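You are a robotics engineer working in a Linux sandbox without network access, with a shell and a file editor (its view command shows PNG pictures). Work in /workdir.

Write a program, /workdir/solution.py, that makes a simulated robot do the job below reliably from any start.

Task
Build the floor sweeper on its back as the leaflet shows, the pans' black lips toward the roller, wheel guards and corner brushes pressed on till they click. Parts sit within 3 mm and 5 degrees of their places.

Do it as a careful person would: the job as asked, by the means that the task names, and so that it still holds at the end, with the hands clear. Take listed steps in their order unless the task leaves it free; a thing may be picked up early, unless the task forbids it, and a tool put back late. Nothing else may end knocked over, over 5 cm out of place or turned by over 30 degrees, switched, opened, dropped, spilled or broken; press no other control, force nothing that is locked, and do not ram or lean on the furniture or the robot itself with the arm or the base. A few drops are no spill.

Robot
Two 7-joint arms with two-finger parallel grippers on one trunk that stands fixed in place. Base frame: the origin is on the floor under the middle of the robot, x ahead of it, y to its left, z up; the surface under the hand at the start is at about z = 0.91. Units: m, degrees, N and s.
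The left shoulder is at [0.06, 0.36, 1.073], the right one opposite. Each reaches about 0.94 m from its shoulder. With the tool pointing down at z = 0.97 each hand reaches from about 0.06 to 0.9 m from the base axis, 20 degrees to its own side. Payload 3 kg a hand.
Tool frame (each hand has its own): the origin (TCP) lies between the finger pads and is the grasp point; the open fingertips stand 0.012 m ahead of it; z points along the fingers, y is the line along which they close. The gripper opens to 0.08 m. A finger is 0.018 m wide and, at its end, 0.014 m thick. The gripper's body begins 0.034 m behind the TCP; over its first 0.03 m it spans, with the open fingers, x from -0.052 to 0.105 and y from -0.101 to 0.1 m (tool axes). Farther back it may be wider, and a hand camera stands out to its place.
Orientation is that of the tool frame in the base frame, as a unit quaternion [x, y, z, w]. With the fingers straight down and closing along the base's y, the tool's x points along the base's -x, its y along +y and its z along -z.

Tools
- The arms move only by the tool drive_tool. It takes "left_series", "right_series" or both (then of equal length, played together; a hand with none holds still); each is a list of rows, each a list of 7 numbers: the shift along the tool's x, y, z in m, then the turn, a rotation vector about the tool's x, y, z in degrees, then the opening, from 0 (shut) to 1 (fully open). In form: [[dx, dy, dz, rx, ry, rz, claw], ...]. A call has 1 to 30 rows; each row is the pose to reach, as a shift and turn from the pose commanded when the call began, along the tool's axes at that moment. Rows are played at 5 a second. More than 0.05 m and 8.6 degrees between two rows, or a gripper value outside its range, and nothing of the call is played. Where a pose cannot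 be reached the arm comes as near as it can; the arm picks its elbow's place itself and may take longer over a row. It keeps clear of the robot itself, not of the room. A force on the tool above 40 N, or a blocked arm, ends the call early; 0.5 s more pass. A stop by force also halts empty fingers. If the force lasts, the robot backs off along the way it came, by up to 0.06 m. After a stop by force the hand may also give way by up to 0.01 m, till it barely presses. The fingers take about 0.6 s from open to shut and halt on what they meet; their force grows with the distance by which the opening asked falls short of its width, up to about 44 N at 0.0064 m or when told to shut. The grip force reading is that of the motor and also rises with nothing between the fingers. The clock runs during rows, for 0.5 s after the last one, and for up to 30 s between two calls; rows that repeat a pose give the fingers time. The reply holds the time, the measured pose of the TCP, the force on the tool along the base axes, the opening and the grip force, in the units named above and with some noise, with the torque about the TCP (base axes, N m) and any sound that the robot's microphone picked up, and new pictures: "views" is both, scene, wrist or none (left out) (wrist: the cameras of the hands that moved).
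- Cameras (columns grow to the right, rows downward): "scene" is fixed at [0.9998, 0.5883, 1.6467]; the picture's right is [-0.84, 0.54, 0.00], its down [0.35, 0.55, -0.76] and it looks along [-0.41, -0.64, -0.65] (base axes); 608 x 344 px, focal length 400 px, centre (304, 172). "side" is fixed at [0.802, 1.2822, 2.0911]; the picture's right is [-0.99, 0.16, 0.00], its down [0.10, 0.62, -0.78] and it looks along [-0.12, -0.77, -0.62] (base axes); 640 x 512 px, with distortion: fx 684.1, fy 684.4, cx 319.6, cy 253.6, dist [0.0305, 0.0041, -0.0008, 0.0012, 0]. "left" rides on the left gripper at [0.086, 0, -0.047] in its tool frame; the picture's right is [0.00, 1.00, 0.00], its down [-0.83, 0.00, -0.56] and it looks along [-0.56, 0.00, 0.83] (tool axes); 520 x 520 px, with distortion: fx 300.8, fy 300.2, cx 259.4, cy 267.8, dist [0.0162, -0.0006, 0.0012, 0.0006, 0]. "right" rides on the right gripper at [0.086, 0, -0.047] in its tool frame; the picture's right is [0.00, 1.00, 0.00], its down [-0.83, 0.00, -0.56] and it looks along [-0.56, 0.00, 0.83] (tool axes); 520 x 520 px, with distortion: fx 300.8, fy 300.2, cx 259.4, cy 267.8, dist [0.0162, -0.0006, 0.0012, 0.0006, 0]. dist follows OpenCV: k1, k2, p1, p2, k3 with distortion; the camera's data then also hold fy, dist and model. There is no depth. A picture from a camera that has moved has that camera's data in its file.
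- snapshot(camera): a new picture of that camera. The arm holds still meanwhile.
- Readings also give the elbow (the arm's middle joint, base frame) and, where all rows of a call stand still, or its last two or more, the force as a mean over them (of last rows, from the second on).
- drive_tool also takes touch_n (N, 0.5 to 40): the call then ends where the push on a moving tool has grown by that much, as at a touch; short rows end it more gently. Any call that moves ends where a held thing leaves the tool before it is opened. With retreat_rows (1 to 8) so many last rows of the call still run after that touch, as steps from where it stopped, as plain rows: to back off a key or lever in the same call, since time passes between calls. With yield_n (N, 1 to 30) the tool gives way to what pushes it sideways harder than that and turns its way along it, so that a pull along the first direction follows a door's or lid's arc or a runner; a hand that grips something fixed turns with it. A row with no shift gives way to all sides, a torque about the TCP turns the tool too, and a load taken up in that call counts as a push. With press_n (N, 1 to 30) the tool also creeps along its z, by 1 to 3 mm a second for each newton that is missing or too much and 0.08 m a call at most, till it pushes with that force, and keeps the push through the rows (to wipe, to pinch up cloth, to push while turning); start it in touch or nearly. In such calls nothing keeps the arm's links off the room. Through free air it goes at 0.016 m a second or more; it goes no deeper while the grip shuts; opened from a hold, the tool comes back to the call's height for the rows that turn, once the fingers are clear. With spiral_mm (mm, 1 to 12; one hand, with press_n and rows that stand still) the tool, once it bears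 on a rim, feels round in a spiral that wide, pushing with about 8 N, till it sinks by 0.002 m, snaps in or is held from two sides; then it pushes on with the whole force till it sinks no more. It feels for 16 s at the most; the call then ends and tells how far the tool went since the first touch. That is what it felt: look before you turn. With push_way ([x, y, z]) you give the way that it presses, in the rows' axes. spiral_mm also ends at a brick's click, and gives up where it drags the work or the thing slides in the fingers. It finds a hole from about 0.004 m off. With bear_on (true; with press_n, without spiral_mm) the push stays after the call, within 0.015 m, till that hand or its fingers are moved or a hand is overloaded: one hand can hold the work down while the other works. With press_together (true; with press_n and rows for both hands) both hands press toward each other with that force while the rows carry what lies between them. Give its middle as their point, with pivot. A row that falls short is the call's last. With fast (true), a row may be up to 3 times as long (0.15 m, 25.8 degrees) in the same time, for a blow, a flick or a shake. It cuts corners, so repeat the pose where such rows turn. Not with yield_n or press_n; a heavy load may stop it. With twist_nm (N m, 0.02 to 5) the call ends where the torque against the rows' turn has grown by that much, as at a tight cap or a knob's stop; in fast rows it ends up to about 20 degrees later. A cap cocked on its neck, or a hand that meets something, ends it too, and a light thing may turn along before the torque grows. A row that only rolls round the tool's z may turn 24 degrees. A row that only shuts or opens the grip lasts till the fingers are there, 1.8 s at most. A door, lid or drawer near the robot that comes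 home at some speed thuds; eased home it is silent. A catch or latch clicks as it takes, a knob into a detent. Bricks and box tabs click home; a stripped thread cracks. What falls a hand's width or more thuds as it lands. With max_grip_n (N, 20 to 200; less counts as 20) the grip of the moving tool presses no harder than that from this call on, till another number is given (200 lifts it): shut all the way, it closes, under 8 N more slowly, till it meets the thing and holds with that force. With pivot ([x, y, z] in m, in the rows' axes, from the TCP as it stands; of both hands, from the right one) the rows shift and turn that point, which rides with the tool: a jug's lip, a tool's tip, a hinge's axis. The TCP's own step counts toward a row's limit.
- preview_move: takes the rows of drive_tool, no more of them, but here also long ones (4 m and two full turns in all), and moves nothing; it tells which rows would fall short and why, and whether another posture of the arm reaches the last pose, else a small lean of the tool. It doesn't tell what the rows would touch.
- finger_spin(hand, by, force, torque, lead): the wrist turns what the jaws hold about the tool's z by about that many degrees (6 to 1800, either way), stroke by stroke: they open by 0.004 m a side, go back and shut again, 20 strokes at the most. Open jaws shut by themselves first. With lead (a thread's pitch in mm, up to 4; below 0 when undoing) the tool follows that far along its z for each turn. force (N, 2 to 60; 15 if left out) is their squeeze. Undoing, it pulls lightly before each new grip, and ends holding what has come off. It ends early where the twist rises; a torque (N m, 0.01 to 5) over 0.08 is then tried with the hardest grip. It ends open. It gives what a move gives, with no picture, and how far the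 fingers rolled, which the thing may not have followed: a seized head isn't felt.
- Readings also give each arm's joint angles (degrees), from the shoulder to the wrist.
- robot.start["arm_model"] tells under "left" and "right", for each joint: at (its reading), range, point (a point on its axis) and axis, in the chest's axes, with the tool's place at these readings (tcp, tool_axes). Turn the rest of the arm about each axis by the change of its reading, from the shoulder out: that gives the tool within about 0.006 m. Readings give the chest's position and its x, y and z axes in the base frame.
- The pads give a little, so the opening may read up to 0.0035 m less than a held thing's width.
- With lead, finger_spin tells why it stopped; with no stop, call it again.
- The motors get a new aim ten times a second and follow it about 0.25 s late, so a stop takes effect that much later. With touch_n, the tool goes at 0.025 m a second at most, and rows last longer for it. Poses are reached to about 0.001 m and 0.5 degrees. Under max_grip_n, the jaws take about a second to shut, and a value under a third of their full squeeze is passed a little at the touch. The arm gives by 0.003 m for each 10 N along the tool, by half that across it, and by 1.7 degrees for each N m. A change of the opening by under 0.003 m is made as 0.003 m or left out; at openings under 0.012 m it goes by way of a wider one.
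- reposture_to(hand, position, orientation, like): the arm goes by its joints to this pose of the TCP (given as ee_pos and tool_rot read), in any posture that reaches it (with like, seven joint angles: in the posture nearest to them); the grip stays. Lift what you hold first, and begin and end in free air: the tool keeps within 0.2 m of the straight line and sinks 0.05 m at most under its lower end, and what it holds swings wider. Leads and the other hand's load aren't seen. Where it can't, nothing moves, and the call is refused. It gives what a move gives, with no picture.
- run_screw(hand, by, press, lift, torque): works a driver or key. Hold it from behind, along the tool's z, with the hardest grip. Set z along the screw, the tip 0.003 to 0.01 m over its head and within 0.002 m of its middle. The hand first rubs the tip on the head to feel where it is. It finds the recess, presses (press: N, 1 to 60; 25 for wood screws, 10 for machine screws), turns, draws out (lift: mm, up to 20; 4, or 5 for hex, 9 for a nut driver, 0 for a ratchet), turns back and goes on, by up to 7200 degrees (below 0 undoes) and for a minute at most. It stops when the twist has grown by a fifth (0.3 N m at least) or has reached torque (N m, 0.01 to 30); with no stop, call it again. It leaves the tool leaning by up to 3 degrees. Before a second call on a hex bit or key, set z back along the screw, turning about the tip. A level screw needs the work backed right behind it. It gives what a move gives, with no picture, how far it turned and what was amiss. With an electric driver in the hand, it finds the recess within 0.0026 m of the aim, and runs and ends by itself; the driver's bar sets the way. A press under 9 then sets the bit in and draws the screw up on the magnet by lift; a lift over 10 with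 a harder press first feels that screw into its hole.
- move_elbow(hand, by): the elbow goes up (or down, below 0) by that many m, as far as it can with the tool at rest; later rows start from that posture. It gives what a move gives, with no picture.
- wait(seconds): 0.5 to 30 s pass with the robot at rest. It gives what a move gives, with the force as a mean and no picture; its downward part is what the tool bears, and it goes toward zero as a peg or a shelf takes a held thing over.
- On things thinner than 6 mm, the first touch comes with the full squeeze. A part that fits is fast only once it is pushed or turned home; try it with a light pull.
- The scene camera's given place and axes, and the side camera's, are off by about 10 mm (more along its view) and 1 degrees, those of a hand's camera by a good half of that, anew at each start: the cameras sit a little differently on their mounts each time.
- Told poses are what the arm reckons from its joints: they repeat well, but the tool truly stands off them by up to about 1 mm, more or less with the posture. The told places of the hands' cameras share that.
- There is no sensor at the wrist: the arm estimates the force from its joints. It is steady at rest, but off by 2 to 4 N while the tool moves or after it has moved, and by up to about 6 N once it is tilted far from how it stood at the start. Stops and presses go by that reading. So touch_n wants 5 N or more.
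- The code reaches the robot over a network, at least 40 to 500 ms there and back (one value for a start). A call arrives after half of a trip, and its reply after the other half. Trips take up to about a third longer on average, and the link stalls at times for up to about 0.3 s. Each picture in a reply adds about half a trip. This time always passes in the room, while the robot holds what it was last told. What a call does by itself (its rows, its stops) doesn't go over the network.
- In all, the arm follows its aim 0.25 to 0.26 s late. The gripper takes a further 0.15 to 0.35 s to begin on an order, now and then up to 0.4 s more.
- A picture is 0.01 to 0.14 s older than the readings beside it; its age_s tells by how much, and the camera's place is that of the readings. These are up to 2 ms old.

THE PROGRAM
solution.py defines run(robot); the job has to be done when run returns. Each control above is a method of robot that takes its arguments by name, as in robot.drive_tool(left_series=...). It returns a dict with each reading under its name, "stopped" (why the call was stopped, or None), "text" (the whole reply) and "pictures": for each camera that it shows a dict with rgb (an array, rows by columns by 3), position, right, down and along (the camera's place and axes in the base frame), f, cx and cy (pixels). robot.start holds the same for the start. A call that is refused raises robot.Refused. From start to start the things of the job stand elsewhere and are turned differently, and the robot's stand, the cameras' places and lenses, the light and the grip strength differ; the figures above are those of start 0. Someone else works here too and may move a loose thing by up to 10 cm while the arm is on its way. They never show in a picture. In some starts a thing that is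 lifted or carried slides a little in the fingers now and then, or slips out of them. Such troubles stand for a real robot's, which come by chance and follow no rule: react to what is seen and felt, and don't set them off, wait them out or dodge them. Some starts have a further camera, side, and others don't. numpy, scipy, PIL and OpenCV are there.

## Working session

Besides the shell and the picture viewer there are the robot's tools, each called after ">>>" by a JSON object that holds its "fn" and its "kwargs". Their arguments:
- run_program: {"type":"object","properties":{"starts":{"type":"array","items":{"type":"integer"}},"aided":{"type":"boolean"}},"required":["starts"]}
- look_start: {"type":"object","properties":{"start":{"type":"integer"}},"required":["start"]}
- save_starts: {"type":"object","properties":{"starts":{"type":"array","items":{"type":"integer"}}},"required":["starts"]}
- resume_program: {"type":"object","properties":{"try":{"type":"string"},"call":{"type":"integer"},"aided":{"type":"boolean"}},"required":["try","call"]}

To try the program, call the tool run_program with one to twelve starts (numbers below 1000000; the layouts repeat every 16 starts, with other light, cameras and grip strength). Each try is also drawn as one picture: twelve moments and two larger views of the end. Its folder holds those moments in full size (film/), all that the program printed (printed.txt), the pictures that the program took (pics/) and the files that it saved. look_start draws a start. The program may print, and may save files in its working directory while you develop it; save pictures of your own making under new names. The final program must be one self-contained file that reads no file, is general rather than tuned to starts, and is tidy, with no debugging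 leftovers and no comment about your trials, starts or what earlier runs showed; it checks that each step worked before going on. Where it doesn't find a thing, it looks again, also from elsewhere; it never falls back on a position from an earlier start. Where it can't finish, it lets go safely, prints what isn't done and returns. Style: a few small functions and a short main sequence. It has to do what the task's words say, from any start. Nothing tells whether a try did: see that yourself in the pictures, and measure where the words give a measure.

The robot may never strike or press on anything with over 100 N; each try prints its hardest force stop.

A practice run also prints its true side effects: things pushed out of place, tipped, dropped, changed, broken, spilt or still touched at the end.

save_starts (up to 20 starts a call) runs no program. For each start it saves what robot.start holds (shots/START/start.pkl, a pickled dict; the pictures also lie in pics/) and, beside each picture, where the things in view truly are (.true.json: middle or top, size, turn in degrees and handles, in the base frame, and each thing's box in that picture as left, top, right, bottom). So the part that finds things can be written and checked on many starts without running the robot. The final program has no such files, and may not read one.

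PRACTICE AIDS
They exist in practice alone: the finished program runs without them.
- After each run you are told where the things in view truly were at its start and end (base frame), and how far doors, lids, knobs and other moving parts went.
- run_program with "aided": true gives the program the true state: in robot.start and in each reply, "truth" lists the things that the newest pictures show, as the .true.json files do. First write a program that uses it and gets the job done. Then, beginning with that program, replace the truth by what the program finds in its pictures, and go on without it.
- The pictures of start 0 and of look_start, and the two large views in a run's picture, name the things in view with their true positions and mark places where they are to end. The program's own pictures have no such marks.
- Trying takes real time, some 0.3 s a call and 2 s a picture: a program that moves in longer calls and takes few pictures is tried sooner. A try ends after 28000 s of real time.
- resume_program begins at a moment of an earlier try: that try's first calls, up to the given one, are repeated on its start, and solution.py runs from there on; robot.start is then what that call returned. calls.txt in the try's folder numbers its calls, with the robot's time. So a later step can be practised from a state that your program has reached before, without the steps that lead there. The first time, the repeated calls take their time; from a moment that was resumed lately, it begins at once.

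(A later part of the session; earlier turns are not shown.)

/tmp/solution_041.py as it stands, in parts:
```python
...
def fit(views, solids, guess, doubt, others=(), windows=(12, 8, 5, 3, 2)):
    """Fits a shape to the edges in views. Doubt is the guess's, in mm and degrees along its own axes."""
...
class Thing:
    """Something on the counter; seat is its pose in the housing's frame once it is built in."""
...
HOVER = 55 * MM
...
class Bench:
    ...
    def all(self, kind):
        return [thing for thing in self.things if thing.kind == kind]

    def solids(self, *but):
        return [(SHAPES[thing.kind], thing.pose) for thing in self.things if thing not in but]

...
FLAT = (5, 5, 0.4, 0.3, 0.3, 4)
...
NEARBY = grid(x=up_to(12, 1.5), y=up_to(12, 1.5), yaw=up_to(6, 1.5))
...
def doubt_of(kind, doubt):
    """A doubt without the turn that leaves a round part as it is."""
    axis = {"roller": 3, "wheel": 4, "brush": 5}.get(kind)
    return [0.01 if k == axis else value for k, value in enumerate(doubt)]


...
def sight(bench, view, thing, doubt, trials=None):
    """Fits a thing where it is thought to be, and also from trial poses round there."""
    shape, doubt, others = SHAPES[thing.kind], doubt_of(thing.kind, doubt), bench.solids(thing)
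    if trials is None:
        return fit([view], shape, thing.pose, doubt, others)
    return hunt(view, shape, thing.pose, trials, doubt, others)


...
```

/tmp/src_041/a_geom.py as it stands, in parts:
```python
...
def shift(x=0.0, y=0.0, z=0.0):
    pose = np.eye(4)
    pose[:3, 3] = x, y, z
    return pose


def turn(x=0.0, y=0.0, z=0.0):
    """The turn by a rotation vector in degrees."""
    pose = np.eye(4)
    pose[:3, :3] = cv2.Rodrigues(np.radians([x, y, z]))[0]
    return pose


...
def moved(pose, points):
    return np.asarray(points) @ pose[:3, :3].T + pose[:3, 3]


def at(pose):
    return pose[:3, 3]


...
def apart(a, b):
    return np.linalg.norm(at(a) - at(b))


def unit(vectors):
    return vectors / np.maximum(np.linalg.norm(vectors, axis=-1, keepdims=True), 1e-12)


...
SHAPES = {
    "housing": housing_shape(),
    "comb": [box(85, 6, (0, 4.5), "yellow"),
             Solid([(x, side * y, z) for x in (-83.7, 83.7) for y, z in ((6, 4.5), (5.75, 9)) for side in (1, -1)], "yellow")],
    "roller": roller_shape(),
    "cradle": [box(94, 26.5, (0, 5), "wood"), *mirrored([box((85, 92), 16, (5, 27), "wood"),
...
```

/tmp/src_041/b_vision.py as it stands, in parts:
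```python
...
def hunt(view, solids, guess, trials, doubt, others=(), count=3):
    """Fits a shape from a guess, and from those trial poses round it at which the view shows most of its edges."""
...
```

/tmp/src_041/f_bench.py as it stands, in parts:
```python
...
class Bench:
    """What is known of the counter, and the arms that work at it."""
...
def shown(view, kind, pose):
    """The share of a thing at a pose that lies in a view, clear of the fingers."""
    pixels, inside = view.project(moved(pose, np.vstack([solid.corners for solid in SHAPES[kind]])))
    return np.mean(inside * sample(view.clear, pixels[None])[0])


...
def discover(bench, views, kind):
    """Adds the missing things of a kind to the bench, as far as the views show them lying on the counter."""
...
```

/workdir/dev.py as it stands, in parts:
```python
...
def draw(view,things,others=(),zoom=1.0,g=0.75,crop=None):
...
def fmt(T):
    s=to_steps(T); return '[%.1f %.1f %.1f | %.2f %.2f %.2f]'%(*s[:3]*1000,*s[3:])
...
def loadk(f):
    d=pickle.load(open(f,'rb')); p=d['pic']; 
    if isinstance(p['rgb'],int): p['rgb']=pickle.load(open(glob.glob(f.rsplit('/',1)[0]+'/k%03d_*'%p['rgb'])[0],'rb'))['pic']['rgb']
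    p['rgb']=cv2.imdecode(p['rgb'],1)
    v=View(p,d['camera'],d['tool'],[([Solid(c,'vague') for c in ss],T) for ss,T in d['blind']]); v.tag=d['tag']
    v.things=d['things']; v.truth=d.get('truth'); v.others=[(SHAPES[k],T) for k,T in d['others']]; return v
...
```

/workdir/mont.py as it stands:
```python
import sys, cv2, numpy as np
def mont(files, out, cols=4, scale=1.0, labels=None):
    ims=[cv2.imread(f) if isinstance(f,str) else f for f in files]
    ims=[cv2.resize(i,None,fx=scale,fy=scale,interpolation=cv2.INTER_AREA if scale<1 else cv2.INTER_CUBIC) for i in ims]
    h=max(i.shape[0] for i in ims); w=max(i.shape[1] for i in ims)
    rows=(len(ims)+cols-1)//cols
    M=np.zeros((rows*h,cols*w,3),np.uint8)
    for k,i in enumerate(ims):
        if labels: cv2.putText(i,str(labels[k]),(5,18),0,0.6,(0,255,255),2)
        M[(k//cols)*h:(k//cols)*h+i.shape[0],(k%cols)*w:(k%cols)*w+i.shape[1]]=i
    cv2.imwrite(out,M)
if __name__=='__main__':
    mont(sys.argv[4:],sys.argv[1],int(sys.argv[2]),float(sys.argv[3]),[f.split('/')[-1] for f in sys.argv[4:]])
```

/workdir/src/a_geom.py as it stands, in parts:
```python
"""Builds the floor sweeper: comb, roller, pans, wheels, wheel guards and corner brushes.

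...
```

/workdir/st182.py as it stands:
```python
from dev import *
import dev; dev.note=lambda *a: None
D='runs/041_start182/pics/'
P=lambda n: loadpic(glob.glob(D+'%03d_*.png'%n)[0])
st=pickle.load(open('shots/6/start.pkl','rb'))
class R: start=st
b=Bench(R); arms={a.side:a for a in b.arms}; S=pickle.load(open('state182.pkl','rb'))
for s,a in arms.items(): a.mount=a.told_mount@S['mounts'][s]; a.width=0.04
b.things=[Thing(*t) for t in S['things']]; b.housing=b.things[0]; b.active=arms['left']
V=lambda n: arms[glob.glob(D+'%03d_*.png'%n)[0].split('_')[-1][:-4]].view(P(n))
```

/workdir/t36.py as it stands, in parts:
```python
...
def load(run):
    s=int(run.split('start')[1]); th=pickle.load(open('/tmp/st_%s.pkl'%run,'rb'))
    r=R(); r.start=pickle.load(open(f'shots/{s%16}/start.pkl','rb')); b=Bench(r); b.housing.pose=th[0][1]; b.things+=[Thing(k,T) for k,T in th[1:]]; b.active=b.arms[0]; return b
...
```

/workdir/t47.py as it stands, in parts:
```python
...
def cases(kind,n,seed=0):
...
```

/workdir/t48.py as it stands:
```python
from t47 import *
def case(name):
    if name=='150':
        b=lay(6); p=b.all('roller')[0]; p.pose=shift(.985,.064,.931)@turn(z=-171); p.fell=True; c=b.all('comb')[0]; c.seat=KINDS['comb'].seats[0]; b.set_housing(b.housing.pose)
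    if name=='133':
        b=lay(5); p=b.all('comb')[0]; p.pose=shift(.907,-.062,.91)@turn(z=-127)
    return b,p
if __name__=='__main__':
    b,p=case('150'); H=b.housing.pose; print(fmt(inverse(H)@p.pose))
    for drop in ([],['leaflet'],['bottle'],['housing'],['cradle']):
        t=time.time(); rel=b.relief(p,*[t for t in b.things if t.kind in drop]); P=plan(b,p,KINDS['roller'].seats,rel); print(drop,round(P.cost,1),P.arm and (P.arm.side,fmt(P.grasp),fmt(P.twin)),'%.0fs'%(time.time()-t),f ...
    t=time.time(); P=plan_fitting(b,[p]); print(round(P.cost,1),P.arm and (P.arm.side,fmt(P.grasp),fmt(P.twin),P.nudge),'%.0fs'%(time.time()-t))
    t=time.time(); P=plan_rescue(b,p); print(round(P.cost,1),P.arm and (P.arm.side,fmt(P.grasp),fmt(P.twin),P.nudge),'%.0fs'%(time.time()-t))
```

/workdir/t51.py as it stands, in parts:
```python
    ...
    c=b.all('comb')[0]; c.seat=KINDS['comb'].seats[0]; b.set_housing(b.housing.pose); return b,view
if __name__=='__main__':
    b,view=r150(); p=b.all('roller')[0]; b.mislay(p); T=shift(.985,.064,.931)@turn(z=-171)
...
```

```bash
cd /workdir; cp /tmp/solution_041.py solution.py; sed -n 196,203p src/a_geom.py; cat > t73.py <<'E'
from st182 import *
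part=[p for p in b.all('brush') if p.seat is None][0]; T0=part.pose.copy(); ims=[]
for n in (342,344,346):
    v=V(n); a=arms['left']
    print(n,'tool at grasp rel true',fmt(shift(*-at(T0))@v.tool@shift(z=HOVER))[:22])
    f0=sight(b,v,Thing('brush',T0),FLAT) if 0 else fit([v],SHAPES['brush'],T0,doubt_of('brush',FLAT),b.solids(part))
    f=sight(b,v,part,FLAT,part.pose@NEARBY); print('   from true %.2f'%f0.score,(at(f0.pose)-at(T0))*1000,' hunt %.2f'%f.score,(at(f.pose)-at(T0))*1000); part.pose=f.pose
    ims+= [draw(v,[(SHAPES['brush'],T0)],[],3,crop=390),draw(v,[(SHAPES['brush'],f.pose)],[],3,crop=390)]
for n in (351,361):
    v=V(n); im=cv2.resize(v.picture['rgb'][...,::-1],None,fx=2,fy=2)[540:930,290:680].copy(); ims.append(im)
mont(ims,'/tmp/a.png',4)
E
python3 t73.py
```

```text
    "rack": [box(145, 26, (0, 5), "wood"), *mirrored([box(140, (15.5, 21.5), (5, 28), "wood"), *mirrored(
        [box((42.5, 109.5), (15.5, 21.5), (28, 35), "wood"), box((118.5, 140), (15.5, 21.5), (28, 35), "wood")], 0),
        box(33.5, (15.5, 21.5), (28, 35), "wood")], 1)],
    "guard": guard_shape(),
    "brush": [lathe(2, [(0, 11.5), (1.5, 13), (9.5, 13)], "blue", sides=72),
              lathe(2, [(9.5, 11.2), (21, 18), (23, 9)], "bristle")],
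    "leaflet": [Solid([(x, y, z) for x in (-216, 216) for y, z in ((0, 0), (270 * LEAFLET_LEAN, 270), (170, 0))], "plain"),
                box(600, (175, 300), (0, 500), "plain")],
342 tool at grasp rel true [0.5 0.5 24.5 | -168.2
   from true 0.51 [-0.15489214 -0.03292673  0.0032168 ]  hunt 0.51 [-0.21657738 -0.03007092  0.00707423]
344 tool at grasp rel true [-0.8 -6.8 23.0 | -169
   from true 0.46 [ 0.02043168  0.7840764  -0.00815008]  hunt 0.51 [0.08833892 0.79224188 0.01638691]
346 tool at grasp rel true [0.7 -3.0 23.4 | -168.
   from true 0.47 [ 0.0897239   0.35886759 -0.01850348]  hunt 0.58 [0.08006331 0.36431417 0.00544896]
```

View /tmp/a.png

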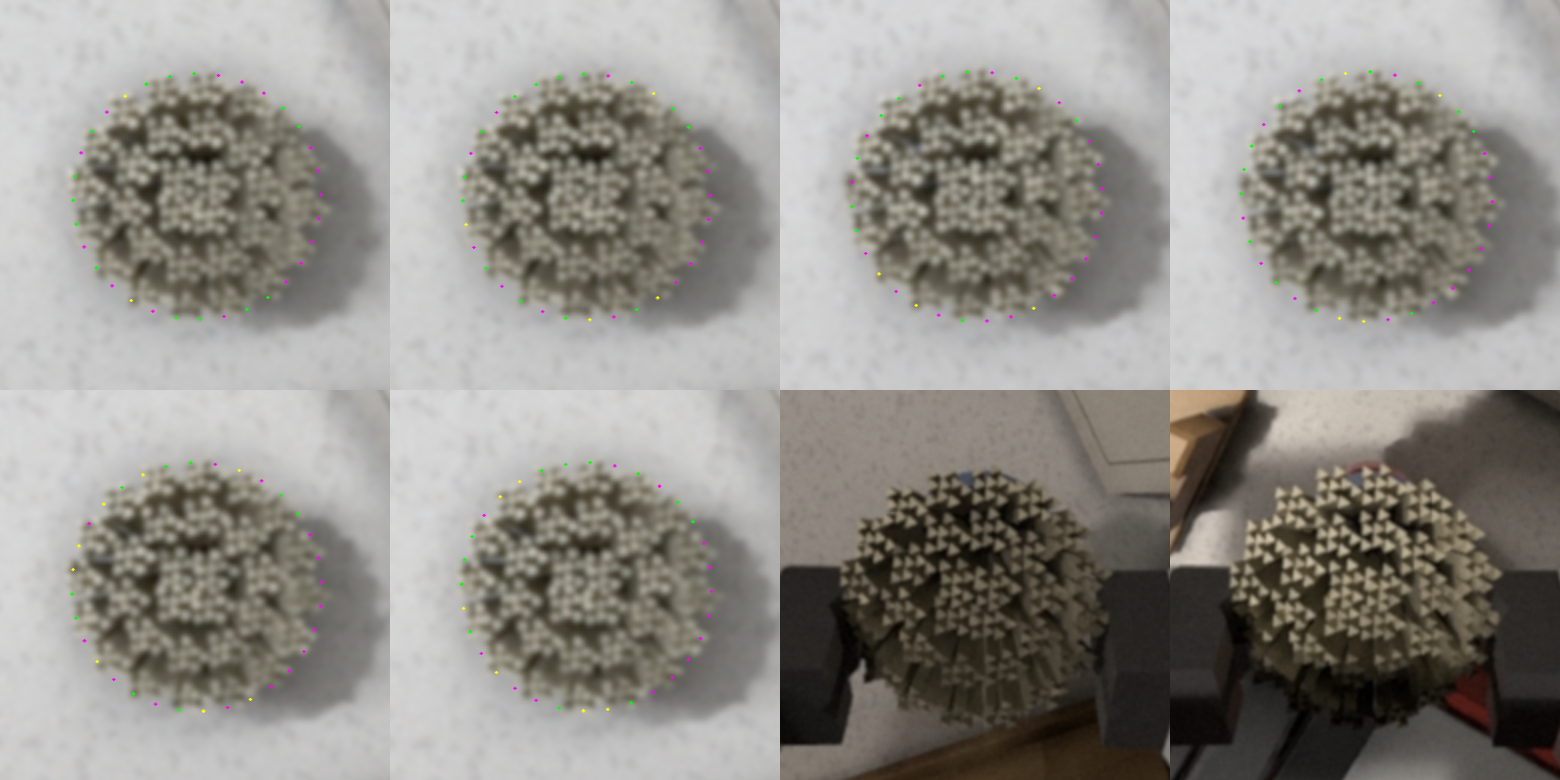

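```bash
cd /workdir; cat > t74.py <<'E'
from st182 import *
part=[p for p in b.all('brush') if p.seat is None][0]; T0=part.pose.copy(); ims=[]
arms['left'].width=0.0346
for n in (351,361):
    v=V(n); tcp=at(v.tool)
    E=shift(*tcp-(0,0,0.0234)); out=unit(v.tool[:3,2]*(1,1,0)); Tt=shift(*out*0.0086)@E
    for T in (E,Tt):
        f=fit([v],SHAPES['brush'],T,doubt_of('brush',(1.5,1,.3,.2,.2,.4)),[],(8,5,3,2)); print(n,'%.2f'%f.score,(at(f.pose)-at(T))*1000)
        ims.append(draw(v,[(SHAPES['brush'],T)],[],2,crop=390))
mont(ims,'/tmp/a.png',4)
# how often does the hunt go astray from perturbed guesses?
arms['left'].width=0.042
rng=np.random.default_rng(0)
for n in (342,344,346):
    v=V(n); res=[]
    for k in range(12):
        part.pose=shift(*rng.normal(0,1.5,2)*MM)@T0@turn(z=rng.uniform(0,360))
        f=sight(b,v,part,FLAT,part.pose@NEARBY); res.append('%.2f(%.0f,%.0f)'%(f.score,*(at(f.pose)-at(T0))[:2]*1000))
    print(n,*res)
E
python3 t74.py
```

```text
351 0.08 [-0.7263469   0.06330924  0.0068669 ]
351 0.33 [-0.97440367 -0.39709071  0.01156223]
361 0.12 [-0.49837085  0.0285304   0.02015791]
361 0.33 [-1.45499064  0.19614482  0.0219228 ]
342 0.46(-0,0) 0.51(-2,-9) 0.47(0,0) 0.52(0,0) 0.44(1,-10) 0.52(0,-0) 0.53(-0,0) 0.45(2,-4) 0.57(-0,0) 0.45(-0,0) 0.49(-0,0) 0.54(-0,0)
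344 0.53(0,-4) 0.54(0,1) 0.50(-0,1) 0.50(-0,1) 0.50(0,-4) 0.56(0,1) 0.51(0,-4) 0.51(0,-3) 0.52(0,-4) 0.51(0,1) 0.48(0,1) 0.53(0,1)
346 0.48(-0,-4) 0.53(0,0) 0.48(-1,-9) 0.53(-2,-9) 0.49(-2,-1) 0.46(0,1) 0.57(0,1) 0.53(0,1) 0.54(0,0) 0.52(-1,-2) 0.55(0,0) 0.54(0,0)
```

View /tmp/a.png

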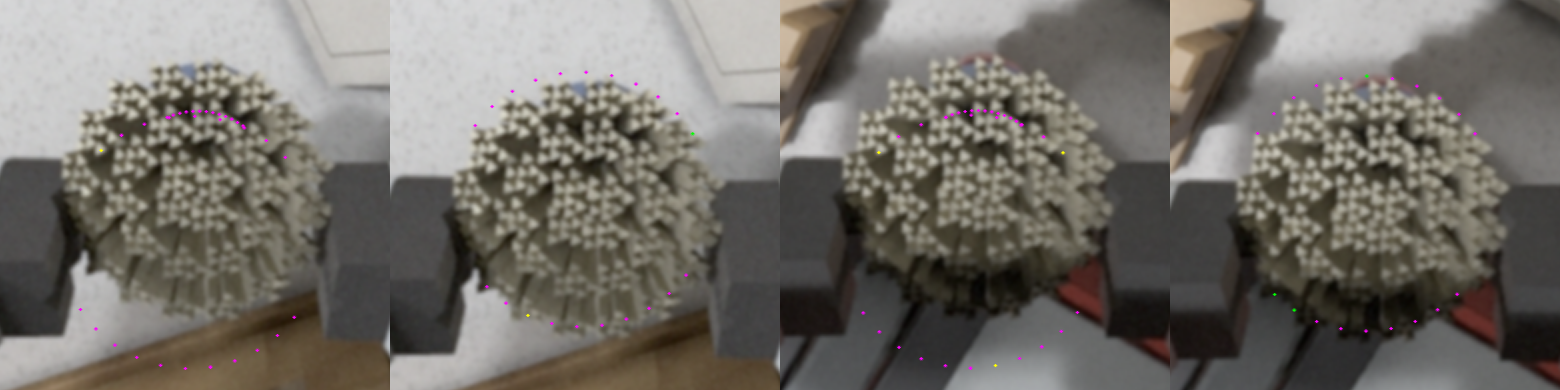

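```bash
cd /workdir; ls runs/*/k*_locate_brush.pkl | wc -l; ls runs/*/k*_hold_brush.pkl | wc -l;  ls runs/*/k*_brush.pkl | sed 's/.*k[0-9]*_//' | sort | uniq -c; ls runs/*/k*_locate_brush.pkl | cut -d/ -f2 | cut -d_ -f1 | sort | uniq -c | tr '\n' ' '; grep -n '"bristle"' src/*.py | cut -c1-170; sed -n 1,62p src/c_search.py; nproc
```

```text
264
774
     20 after_brush.pkl
     23 brush.pkl
    232 fallen_brush.pkl
      1 grip_brush.pkl
     34 held0_brush.pkl
     34 held18_brush.pkl
     34 held6_brush.pkl
      8 held_brush.pkl
    774 hold_brush.pkl
    204 judge_brush.pkl
    264 locate_brush.pkl
      6 seat_brush.pkl
      4 016      21 017      46 018      57 019      69 020      67 022 src/a_geom.py:201:              lathe(2, [(9.5, 11.2), (21, 18), (23, 9)], "bristle")],
src/b_vision.py:7:              "black": (-0.33, -0.33, -0.33), "bristle": (-0.2, -0.2, -0.6)}
src/b_vision.py:11:                   ("yellow", "red"): (-0.5, 1, -0.5), ("wood", "red"): (-0.6, 1, -0.2), ("bristle", "red"): (-1, 1, 0),
src/b_vision.py:12:                   ("black", "wood"): (-1, 0, 0.3), ("bristle", "black"): (0.33, 0.33, 0.33),
src/b_vision.py:14:                   ("hub", "tyre"): (1, 0, -0.5), ("tyre", "hub"): (-1, 0, 0.5), ("bristle", "blue"): (1, 0, -1),


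# ---------------------------------------------------------------- finding things

# A mark: a clue shows at this height on these patches (x, y, length, width) and not on those; in mm.
Mark = namedtuple("Mark", "clue height on off")


def rim(length, width, gap=3, band=6):
    """Four patches round a rectangle."""
    return [*[(0, s * (width + band + 2 * gap) / 2, length, band) for s in (1, -1)],
            *[(s * (length + band + 2 * gap) / 2, 0, band, width) for s in (1, -1)]]


def corners_of(x, y, length, width):
    return [(a * x, b * y, length, width) for a in (1, -1) for b in (1, -1)]


MARKS = {
    "bottle": [Mark("green", 20, [(0, 0, 50, 50)], []), Mark("green", 100, [(0, 0, 50, 50)], [])],
    "housing": [Mark("red", 30, [(0, 0, 250, 184)], rim(250, 184, 8, 25)),
                Mark("red", 33, corners_of(105, 112, 22, 26), corners_of(60, 120, 40, 20) + corners_of(150, 80, 24, 40))],
    "comb": [Mark("yellow", 6, [(0, 0, 168, 10)], rim(170, 12, 4, 8))],
    "roller": [Mark("dark", 30, [(0, 0, 156, 38)], rim(160, 50, 8, 10))],
    "rack": [Mark("wood", 25, [(0, 19, 280, 8), (0, -19, 280, 8)], rim(290, 56, 10, 10))],
    "cradle": [Mark("wood", 8, [(87, 0, 14, 52), (-87, 0, 14, 52), (0, 24, 160, 6), (0, -24, 160, 6)], rim(188, 54, 8, 10)),
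               Mark("dark", 30, [(0, 0, 156, 38)], rim(160, 50, 8, 10))],
    "guard": [Mark("dark", 3, [(17, 0, 10, 180), (-17, 0, 10, 180), (0, 0, 24, 60)], rim(47, 184)),
              Mark("dark", 3, [(0, 0, 44, 60), (0, 88, 44, 6), (0, -88, 44, 6)], [(0, 58, 14, 42), (0, -58, 14, 42)])],
    "pan": [Mark("dark", 36, [(0, 0, 154, 4)], [(0, 13, 160, 10), (0, -13, 160, 10), (88, 0, 10, 14), (-88, 0, 10, 14)])],
    "brush": [Mark("blue", 6, [(0, 0, 26, 26)], rim(34, 34, 4, 6)), Mark("tuft", 22, [(0, 0, 26, 26)], rim(40, 40, 4, 6))],
}


def clue_in(view, clue):
    """A map from 0 to 1 of a colour or texture that gives things away."""
    red, green, blue = cv2.split(view.image)
    total = red + green + blue + 0.1
    warm = np.minimum(red - blue, green - blue) / total
    if clue == "green":
        return ramp((green - np.maximum(red, blue)) / total, 0.05, 0.12)
    if clue == "red":
        return ramp(np.minimum(red - green, red - 2 * green + blue) / total, 0.02, 0.08)
    if clue == "yellow":
        return ramp(warm, 0.15, 0.23)
    if clue == "wood":
        return ramp(warm, 0.035, 0.07) * ramp((red - green) / total, 0.01, 0.04) * (warm < 0.22)
    if clue == "blue":
        return ramp((blue - red) / total, 0.06, 0.14)
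    light = cv2.blur(cv2.dilate(cv2.blur(total, (5, 5)), np.ones((61, 61), np.uint8)), (61, 61))
    if clue == "dark":
        colour = np.maximum.reduce([abs(red - green), abs(green - blue), abs(blue - red)]) / (total + 0.3)
        return (1 - ramp(total / light, 0.3, 0.55)) * (1 - ramp(colour, 0.07, 0.14))
    if clue == "tuft":
        rough = blurred(abs(total - blurred(total, 2)), 3) / light
        return ramp(1 - total / light, 0.15, 0.35) * ramp(rough, 0.004, 0.015)
    return np.clip((blurred(total, 1.5) - blurred(total, 5)) / light, -0.05, 0.05) * view.clear


def clue_map(views, clue, points):
    """A clue at points in the room, as the mean over the views that show them; near views count more."""
    total, weights = 0.0, 1e-9
2
```

```bash
cd /workdir; cat > t75.py <<'E'
from dev import *
import dev; dev.note=lambda *a: None
out=[]
for f in sorted(glob.glob('runs/0[12]*/k*_locate_brush.pkl')):
    v=loadk(f); T=v.things[0][1]
    if T[2,2]<0.999 or at(T)[2]>0.915 or not v.truth: continue
    tr=[t for t in v.truth if t['name'].endswith('corner brush')]
    if not tr: continue
    t=min(tr,key=lambda t:np.linalg.norm(np.subtract(t['centre'][:2],at(T)[:2])))
    d=(np.array(t['centre'][:2])-at(T)[:2])*1000
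    if np.linalg.norm(d)>15: continue
    ang=np.degrees(np.arccos(unit(at(v.camera)-at(T))[2]))
    out.append((f,shift(*t['centre'][:2],0.91),ang,d))
pickle.dump(out,open('brushset.pkl','wb'))
A=np.array([o[2] for o in out]); Dd=np.array([np.linalg.norm(o[3]) for o in out])
print(len(out))
for lo,hi in ((0,12),(12,20),(20,30),(30,45),(45,90)):
    m=(A>=lo)&(A<hi); print(lo,hi,m.sum(),np.sort(Dd[m])[::-1][:6].round(1))
E
python3 t75.py
```

```text
232
0 12 6 [9.5 8.7 8.2 2.3 1.4 0.7]
12 20 8 [11.6  6.   5.1  5.   4.9  3.8]
20 30 18 [6.6 5.8 5.8 5.2 4.6 4.4]
30 45 195 [13.1 12.9  9.9  9.7  8.6  7.3]
45 90 5 [8.8 1.5 1.4 0.7 0.7]
```

```bash
cd /workdir; cat > t76.py <<'E'
from dev import *
import dev; dev.note=lambda *a: None
S=pickle.load(open('brushset.pkl','rb'))
Dd=np.array([np.linalg.norm(o[3]) for o in S]); print(np.percentile(Dd,[25,50,75,90,95]))
big=sorted(S,key=lambda o:-np.linalg.norm(o[3]))[:24]; ims=[];lab=[]
for f,T,ang,d in big[::2]:
    v=loadk(f); ims.append(draw(v,[(SHAPES['brush'],T)],[],2,crop=260)); lab.append('%s %d %.0f'%(f.split('/')[1][:3]+f.split('/')[1][9:],ang,np.linalg.norm(d)))
    ims.append(draw(v,[(SHAPES['brush'],v.things[0][1])],[],2,crop=260)); lab.append('fit')
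mont(ims,'/tmp/a.png',6,labels=lab)
E
python3 t76.py
```

```text
[0.82843495 1.27681119 1.75773711 4.8358833  6.90147725]
```

View /tmp/a.png

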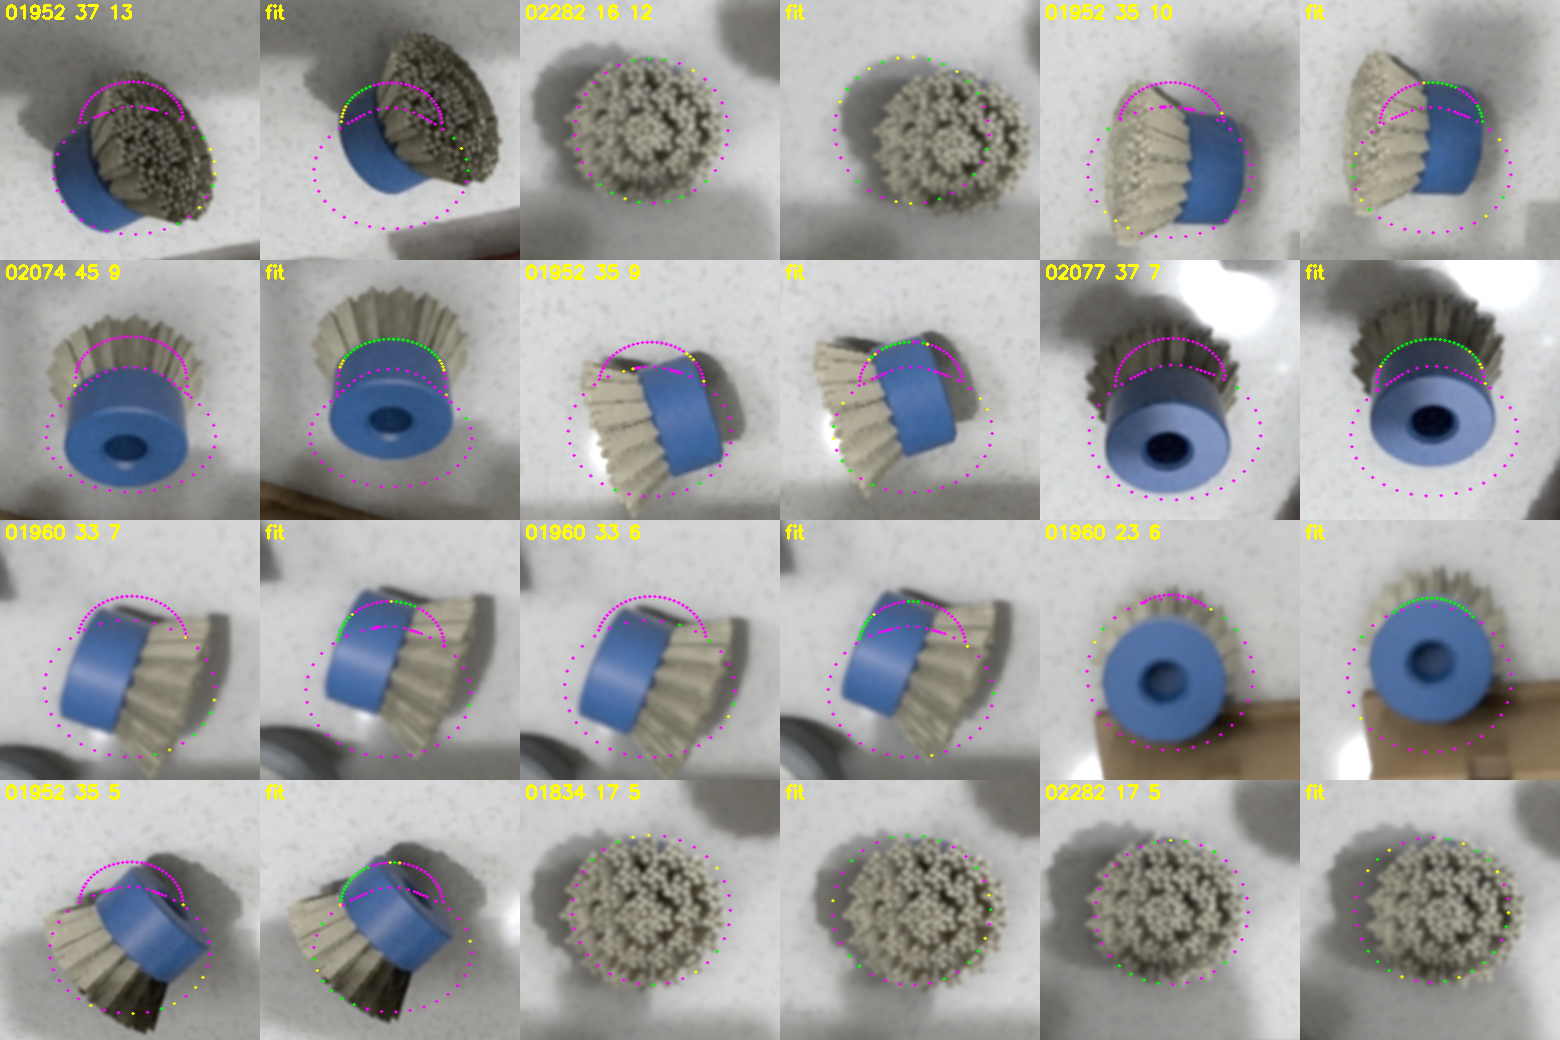

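```bash
cd /workdir; cat > t77.py <<'E'
from st182 import *
import sys
S=pickle.load(open('brushset.pkl','rb')); cases=[]
for f,T,ang,d in S:
    v=loadk(f); t=min([t for t in v.truth if t['name'].endswith('corner brush')],key=lambda t:np.linalg.norm(np.subtract(t['centre'][:2],at(T)[:2])))
    if abs(t['centre'][2]-0.922)<0.0012 and t['tilt']<10: cases.append((f,v,T,ang))
steep=[c for c in cases if c[3]<27]; rest=[c for c in cases if c[3]>=27][::6]
T0=[p for p in b.all('brush') if p.seat is None][0].pose; arms['left'].width=0.042
for n in (342,344,346): v=V(n); v.others=[]; steep.append((n,v,T0,5))
print(len(steep),len(rest))
def test(cs,n):
    rng=np.random.default_rng(0); E=[];Sc=[]
    for f,v,T,ang in cs:
        for k in range(n):
            g=shift(*rng.normal(0,2,2)*MM)@T@turn(z=rng.uniform(0,360))
            r=hunt(v,SHAPES['brush'],g,g@NEARBY,doubt_of('brush',FLAT),[])
            E.append(apart(r.pose,T)*1000); Sc.append(r.score)
    E=np.array(E); return 'err med %.1f p90 %.1f max %.1f >3: %d/%d  score min %.2f p10 %.2f med %.2f'%(np.median(E),np.percentile(E,90),E.max(),(E>3).sum(),len(E),min(Sc),np.percentile(Sc,10),np.median(Sc))
if __name__=='__main__':
  for sig in eval(sys.argv[1]):
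    SIGNATURES['bristle']=sig; t=time.time()
    print(sig,'\n  steep',test(steep,3),'\n  rest ',test(rest,1),'%.0fs'%(time.time()-t),flush=True)
E
(OMP_NUM_THREADS=1 python3 t77.py "[(-0.2,-0.2,-0.6),(1,1,-2)]" > /tmp/o1 2>&1 &  OMP_NUM_THREADS=1 python3 t77.py "[(0.6,0.6,-1.5),(1.5,1.5,-3.2)]" > /tmp/o2 2>&1; wait); cat /tmp/o1 /tmp/o2
```

```text
22 32
(-0.2, -0.2, -0.6) 
  steep err med 1.7 p90 5.4 max 11.6 >3: 24/66  score min 0.43 p10 0.46 med 0.52 
  rest  err med 1.1 p90 1.6 max 2.0 >3: 0/32  score min 0.15 p10 0.60 med 0.70 14s
(1, 1, -2) 
  steep err med 1.3 p90 2.1 max 2.3 >3: 0/66  score min 0.45 p10 0.51 med 0.66 
  rest  err med 1.2 p90 1.8 max 2.2 >3: 0/32  score min 0.22 p10 0.55 med 0.69 14s
22 32
(0.6, 0.6, -1.5) 
  steep err med 1.3 p90 2.0 max 2.2 >3: 0/66  score min 0.48 p10 0.52 med 0.60 
  rest  err med 1.2 p90 1.7 max 2.2 >3: 0/32  score min 0.22 p10 0.60 med 0.69 15s
(1.5, 1.5, -3.2) 
  steep err med 1.2 p90 2.0 max 2.4 >3: 0/66  score min 0.58 p10 0.63 med 0.77 
  rest  err med 1.2 p90 1.6 max 2.2 >3: 0/32  score min 0.24 p10 0.58 med 0.71 14s
```

```bash
cd /workdir; cat > t78.py <<'E'
from dev import *
import dev,sys; dev.note=lambda *a: None
sigs=eval(sys.argv[1]); sh=SHAPES['brush']; pc=lambda a:np.percentile(a,[0,5,25,50,95,100]).round(2)
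J=[loadk(f) for f in sorted(glob.glob('runs/02[02]*/k*_judge_brush.pkl'))][::2]
Hs=[loadk(f) for f in sorted(glob.glob('runs/02[02]*/k*_hold_brush.pkl'))][::6]
L=[loadk(f) for f in sorted(glob.glob('runs/02[02]*/k*_locate_brush.pkl'))][::3]
print(len(J),len(Hs),len(L))
for sig in sigs:
    SIGNATURES['bristle']=sig; print(sig)
    r=[fit([v],sh,v.things[1][1],doubt_of('brush',SNUG),v.others,(8,5,3,2)) for v in J]
    print(' seated score',pc([f.score for f in r]),'off',pc([apart(f.pose,v.things[1][1])*1000 for f,v in zip(r,J)]))
    r=[fit([v],sh,v.things[1][1],doubt_of('brush',SLIPS[0][1]),v.others,(8,5,3,2)) for v in Hs]
    print(' held score',pc([f.score for f in r]),'off',pc([apart(f.pose,v.things[1][1])*1000 for f,v in zip(r,Hs)]))
    rng=np.random.default_rng(1); neg=[]
    for v in L+J[::2]:
        a=rng.uniform(0,360); g=shift(*moved(turn(z=a),(0.05,0,0)))@v.things[1][1]; g[2,3]=0.91
        if shown(v,'brush',g)>0.9 and all(apart(g,T)>0.04 for s,T in v.others if s is sh):
            neg.append(hunt(v,sh,g,g@NEARBY,doubt_of('brush',FLAT),v.others).score)
    print(' empty score',len(neg),pc(neg),'>.35:',(np.array(neg)>.35).sum(),'>.45:',(np.array(neg)>.45).sum(),flush=True)
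E
(OMP_NUM_THREADS=1 python3 t78.py "[(-0.2,-0.2,-0.6),(1,1,-2)]" > /tmp/o1 2>&1 &  OMP_NUM_THREADS=1 python3 t78.py "[(0.6,0.6,-1.5),(1.5,1.5,-3.2),(1,1,-2.3)]" > /tmp/o2 2>&1; wait); cat /tmp/o1 /tmp/o2; ls t[45]*.py; grep -l "find_fallen\|take_stock" t*.py
```

```text
40 66 46
(-0.2, -0.2, -0.6)
 seated score [0.3  0.34 0.51 0.55 0.67 0.68] off [0.29 0.39 0.67 1.07 2.01 3.45]
 held score [0.03 0.41 0.55 0.59 0.63 0.66] off [0.02 0.14 0.5  0.98 2.05 2.79]
 empty score 61 [0.   0.   0.03 0.06 0.24 0.36] >.35: 1 >.45: 0
(1, 1, -2)
 seated score [0.29 0.36 0.42 0.57 0.7  0.75] off [0.32 0.39 0.76 1.31 2.42 3.44]
 held score [0.01 0.38 0.52 0.57 0.64 0.66] off [0.   0.13 0.49 0.98 2.06 2.79]
 empty score 61 [0.   0.   0.01 0.03 0.13 0.39] >.35: 1 >.45: 0
40 66 46
(0.6, 0.6, -1.5)
 seated score [0.19 0.4  0.48 0.56 0.68 0.7 ] off [0.34 0.42 0.67 0.9  2.07 3.44]
 held score [0.01 0.35 0.53 0.58 0.63 0.66] off [0.   0.14 0.49 0.97 2.05 2.79]
 empty score 61 [0.   0.   0.02 0.04 0.13 0.36] >.35: 1 >.45: 0
(1.5, 1.5, -3.2)
 seated score [0.41 0.42 0.48 0.57 0.71 0.74] off [0.33 0.39 0.76 1.33 2.28 3.46]
 held score [0.01 0.45 0.53 0.57 0.63 0.65] off [0.   0.15 0.49 0.97 2.05 2.79]
 empty score 61 [0.   0.   0.02 0.04 0.18 0.46] >.35: 1 >.45: 1
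(1, 1, -2.3)
 seated score [0.3  0.36 0.49 0.57 0.69 0.71] off [0.34 0.45 0.77 1.08 2.09 3.42]
 held score [0.01 0.36 0.53 0.57 0.63 0.66] off [0.   0.14 0.49 0.97 2.05 2.79]
 empty score 61 [0.   0.   0.02 0.04 0.14 0.37] >.35: 1 >.45: 0
t4.py
t40.py
t41.py
t42.py
t43.py
t44.py
t45.py
t46.py
t47.py
t48.py
t49.py
t5.py
t50.py
t51.py
t52.py
t53.py
t11.py
t31.py
t35.py
t53.py
t60.py
t61.py
t62.py
t70.py
```

```bash
cd /workdir; cat > t79.py <<'E'
# survey: discover brushes with the old and the new cue
from dev import *
import dev,sys
st=pickle.load(open('shots/6/start.pkl','rb'))
class R: start=st
log=[]
def nt(w,*a):
    if w=='discover': log[:]=[(m,f.score) for m,f in sorted(a[2],key=first,reverse=True)]
dev.note=nt
for d in sorted(glob.glob('runs/02[02]_*'))[int(sys.argv[1])::2]:
    fs=sorted(glob.glob(d+'/k*_survey.pkl')); ks=[int(f.split('/')[-1][1:4]) for f in fs]
    fs=[f for i,(f,k) in enumerate(zip(fs,ks)) if k==i]
    if not fs: continue
    views=[loadk(f) for f in fs]
    nx=sorted(glob.glob(d+'/k*_locate_comb.pkl'))
    if not nx: continue
    o=pickle.load(open(nx[0],'rb')); things=o['others']+[o['things'][1]]
    ref=[T for k,T in things if k=='brush']; out=[]
    for sig in ((-0.2,-0.2,-0.6),(1.5,1.5,-3.2)):
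        SIGNATURES['bristle']=sig
        b=Bench(R); b.things=[Thing(k,T) for k,T in things if k!='brush']; b.housing=b.all('housing')[0]
        discover(b,views,'brush')
        e=[min(apart(p.pose,T) for T in ref)*1000 for p in b.all('brush')]
        out.append('%d max %.1f min-score %.2f next %.2f/%.2f'%(len(e),max(e),min(s for m,s in log[:4]),*(log[4] if len(log)>4 else (0,0))))
    print(d[5:],*out,sep=' | ',flush=True)
E
(OMP_NUM_THREADS=1 timeout 400 python3 t79.py 0 > /tmp/o1 2>&1 &  OMP_NUM_THREADS=1 timeout 400 python3 t79.py 1 > /tmp/o2 2>&1; wait); cat /tmp/o1 /tmp/o2; cat t53.py | head -40; grep -h "^fallen brush" runs/0*/log.txt | wc -l
```

```text
020_start64 | 4 max 0.0 min-score 0.63 next 0.00/0.00 | 4 max 2.7 min-score 0.62 next 0.00/0.00
020_start66 | 4 max 0.0 min-score 0.41 next 0.00/0.00 | 4 max 3.2 min-score 0.59 next 0.00/0.00
020_start69 | 4 max 2.2 min-score 0.61 next 0.00/0.00 | 4 max 1.8 min-score 0.82 next 0.00/0.00
020_start74 | 4 max 0.0 min-score 0.59 next 0.00/0.00 | 4 max 3.7 min-score 0.71 next 0.00/0.00
020_start76 | 4 max 0.0 min-score 0.65 next 0.00/0.00 | 4 max 1.2 min-score 0.76 next 0.00/0.00
022_start53 | 4 max 0.0 min-score 0.50 next 0.00/0.00 | 4 max 5.0 min-score 0.71 next 0.00/0.00
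022_start81 | 4 max 0.0 min-score 0.62 next 0.00/0.00 | 4 max 5.7 min-score 0.75 next 0.00/0.00
022_start83 | 4 max 0.0 min-score 0.66 next 0.00/0.00 | 4 max 1.7 min-score 0.79 next 0.00/0.00
022_start87 | 4 max 0.0 min-score 0.54 next 0.00/0.00 | 4 max 3.0 min-score 0.69 next 0.00/0.00
022_start91 | 4 max 0.0 min-score 0.62 next 0.00/0.00 | 4 max 1.6 min-score 0.72 next 0.00/0.00
020_start65 | 4 max 0.0 min-score 0.57 next 0.00/0.00 | 4 max 4.2 min-score 0.68 next 0.00/0.00
020_start67 | 4 max 0.0 min-score 0.68 next 0.00/0.00 | 4 max 1.2 min-score 0.78 next 0.00/0.00
020_start71 | 4 max 0.0 min-score 0.54 next 0.00/0.00 | 4 max 2.6 min-score 0.63 next 0.00/0.00
020_start75 | 4 max 0.0 min-score 0.54 next 0.00/0.00 | 4 max 5.0 min-score 0.71 next 0.00/0.00
020_start77 | 4 max 0.0 min-score 0.52 next 0.00/0.00 | 4 max 2.6 min-score 0.59 next 0.00/0.00
022_start80 | 4 max 0.0 min-score 0.48 next 0.00/0.00 | 4 max 2.8 min-score 0.55 next 0.00/0.00
022_start82 | 4 max 0.0 min-score 0.43 next 0.00/0.00 | 4 max 3.5 min-score 0.60 next 0.00/0.00
022_start85 | 4 max 0.0 min-score 0.58 next 0.00/0.00 | 4 max 2.4 min-score 0.80 next 0.00/0.00
022_start90 | 4 max 0.0 min-score 0.54 next 0.00/0.00 | 4 max 3.7 min-score 0.68 next 0.00/0.00
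022_start92 | 4 max 0.0 min-score 0.53 next 0.00/0.00 | 4 max 1.9 min-score 0.57 next 0.00/0.00
from t48 import *
import dev
for k in (54,66,76,86):
    vs=[loadk(kf('032_start133',j)) for j in range(k,k+4)]; b=lay(5)
    nxt=[f for f in sorted(glob.glob('runs/032_start133/k*survey.pkl')) if int(f.split('/k')[1][:3])>k][0]; th=pickle.load(open(nxt,'rb'))['things']
    b.housing.pose=th[0][1]; b.things[1:]=[Thing(n,T) for n,T in th[1:]]; p=b.all('comb')[0]; H=b.housing.pose; b.mislay(p)
    p.pose=shift(.906,.006,.91)@turn(z=-126); t=time.time()
    f=find_fallen(b,vs,p,below(p)+(0,-.04,0)); print(round(f.score,2),fmt(inverse(H)@f.pose),'%.0fs'%(time.time()-t)); p.pose=f.pose; b.things.append(p)
    try:
        arm,pose=plan_touch(b,p,KINDS[p.kind].offsets,range(0,360,10),up_to(55,5)); print('  ',arm.side,fmt(inverse(p.pose)@pose),yaw_and_lean(pose)[0],yaw_and_lean(pose)[1].round(),hazard(pose,jaws_skin(0.0),b.relief(p)))
        print('  ',moved(inverse(H),at(H)+plan_slide(b,arm,pose,p))*1000)
    except Trouble as e: print(e)
58
```

```bash
cd /workdir; sed -i "s/ref=\[T for k,T in things if k=='brush'\]/ref=truth(int(d.split('start')[1]))['brush']/" t79.py
(OMP_NUM_THREADS=1 timeout 400 python3 t79.py 0 > /tmp/o1 2>&1 &  OMP_NUM_THREADS=1 timeout 400 python3 t79.py 1 > /tmp/o2 2>&1; wait); cat /tmp/o1 /tmp/o2 | sed 's/ next 0.00\/0.00//g'; grep "^fallen brush" runs/0*/log.txt | cut -c1-190 | awk 'NR%4==0'
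```

```text
020_start64 | 4 max 2.3 min-score 0.63 | 4 max 0.9 min-score 0.62
020_start66 | 4 max 2.9 min-score 0.41 | 4 max 1.2 min-score 0.59
020_start69 | 4 max 1.9 min-score 0.61 | 4 max 0.9 min-score 0.82
020_start74 | 4 max 3.5 min-score 0.59 | 4 max 1.0 min-score 0.71
020_start76 | 4 max 2.1 min-score 0.65 | 4 max 1.8 min-score 0.76
022_start53 | 4 max 5.6 min-score 0.50 | 4 max 2.3 min-score 0.71
022_start81 | 4 max 4.7 min-score 0.62 | 4 max 2.6 min-score 0.75
022_start83 | 4 max 1.5 min-score 0.66 | 4 max 1.5 min-score 0.79
022_start87 | 4 max 3.5 min-score 0.54 | 4 max 1.4 min-score 0.69
022_start91 | 4 max 1.8 min-score 0.62 | 4 max 2.1 min-score 0.72
020_start65 | 4 max 5.6 min-score 0.57 | 4 max 1.6 min-score 0.68
020_start67 | 4 max 1.5 min-score 0.68 | 4 max 1.9 min-score 0.78
020_start71 | 4 max 2.4 min-score 0.54 | 4 max 2.8 min-score 0.63
020_start75 | 4 max 8.0 min-score 0.54 | 4 max 3.0 min-score 0.71
020_start77 | 4 max 2.7 min-score 0.52 | 4 max 2.2 min-score 0.59
022_start80 | 4 max 3.0 min-score 0.48 | 4 max 3.1 min-score 0.55
022_start82 | 4 max 5.4 min-score 0.43 | 4 max 2.2 min-score 0.60
022_start85 | 4 max 1.8 min-score 0.58 | 4 max 1.3 min-score 0.80
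022_start90 | 4 max 4.3 min-score 0.54 | 4 max 1.1 min-score 0.68
022_start92 | 4 max 3.6 min-score 0.53 | 4 max 3.7 min-score 0.57
runs/020_start67/log.txt:fallen brush [244, 245, 246, 247] round (-35, 135, 1) 0.73(-56, 178, 17) r82 0.62(-56, 177, 18) r83 0.41(-55, 178, 12) r143 0.41(-52, 174, 10) r169 T [((105, 114, 45
runs/020_start69/log.txt:fallen brush [418, 419, 420, 421] round (81, -13, 0) 0.37(48, 23, 57) r80 0.33(41, 27, 54) r132 0.28(46, 18, 64) r81 0.28(51, 23, 61) r155 T [((37, 33, 55), 77), ((1
runs/020_start69/log.txt:fallen brush [462, 463, 464, 465] round (34, 34, 0) 0.57(35, 33, 55) r81 0.43(42, 27, 51) r125 0.37(48, 22, 58) r74 0.34(40, 30, 51) r119 T [((36, 33, 55), 77), ((10
runs/020_start71/log.txt:fallen brush [352, 353, 354, 355] round (151, 119, 0) 0.55(152, 120, 17) r81 0.42(150, 119, 18) r70 0.35(151, 135, 16) r85 0.35(151, 123, 12) r176 T [((260, 178, 13)
runs/020_start71/log.txt:fallen brush [399, 400, 401, 402] round (227, 165, 1) 0.71(260, 179, 12) r0 0.71(260, 179, 13) r0 0.61(260, 179, 12) r0 0.26(256, 180, 17) r78 T [((260, 178, 13), 0)
runs/020_start74/log.txt:fallen brush [244, 245, 246, 247] round (253, -74, 0) 0.89(257, -59, 13) r179 0.89(257, -59, 13) r179 0.89(257, -59, 13) r179 0.89(257, -59, 13) r179 T [((258, -57, 
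runs/020_start74/log.txt:fallen brush [301, 302, 303, 304] round (306, -54, 1) 0.86(295, -55, 14) r178 0.86(294, -55, 14) r178 0.85(295, -55, 14) r178 0.84(294, -56, 14) r175 T [((295, -55, 
runs/020_start77/log.txt:fallen brush [250, 251, 252, 253] round (90, 190, -1) 0.88(66, 203, 11) r178 0.88(66, 203, 11) r179 0.87(66, 203, 11) r178 0.87(66, 203, 11) r178 T [((107, 114, 43),
runs/022_start53/log.txt:fallen brush [156, 157, 158, 159] round (10, 3, 0) 0.49(35, 28, 55) r61 0.38(34, 28, 56) r70 0.37(36, 26, 54) r73 0.37(34, 29, 59) r32 T [((35, 28, 53), 69)]
runs/022_start81/log.txt:fallen brush [129, 130, 131, 132] round (117, 114, -1) 0.54(151, 113, 11) r0 0.33(128, 111, 37) r59 0.30(135, 106, 23) r62 0.28(132, 112, 37) r21 T [((188, 172, 11),
runs/022_start82/log.txt:fallen brush [133, 134, 135, 136] round (45, 114, 0) 0.28(12, 78, 53) r79 0.28(23, 79, 54) r79 0.15(5, 95, 57) r92 0.14(17, 94, 53) r91 T [((187, 73, 12), 180), ((15
runs/022_start82/log.txt:fallen brush [149, 150, 151, 152] round (187, 75, 0) 0.85(187, 73, 12) r178 0.84(187, 73, 12) r178 0.84(187, 73, 12) r178 0.84(187, 73, 12) r179 T [((187, 73, 12), 1
runs/022_start83/log.txt:fallen brush [147, 148, 149, 150] round (74, 132, 0) 0.51(54, 130, 11) r0 0.22(54, 132, 14) r80 0.19(78, 111, 19) r153 0.19(61, 134, 10) r163 T [((54, 131, 12), 0)]
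runs/022_start91/log.txt:fallen brush [185, 186, 187, 188] round (238, -48, 0) 0.64(239, -51, 17) r76 0.50(237, -51, 16) r74 0.37(223, -51, 15) r87 0.35(234, -51, 11) r172 T [((236, -50, 15)
```

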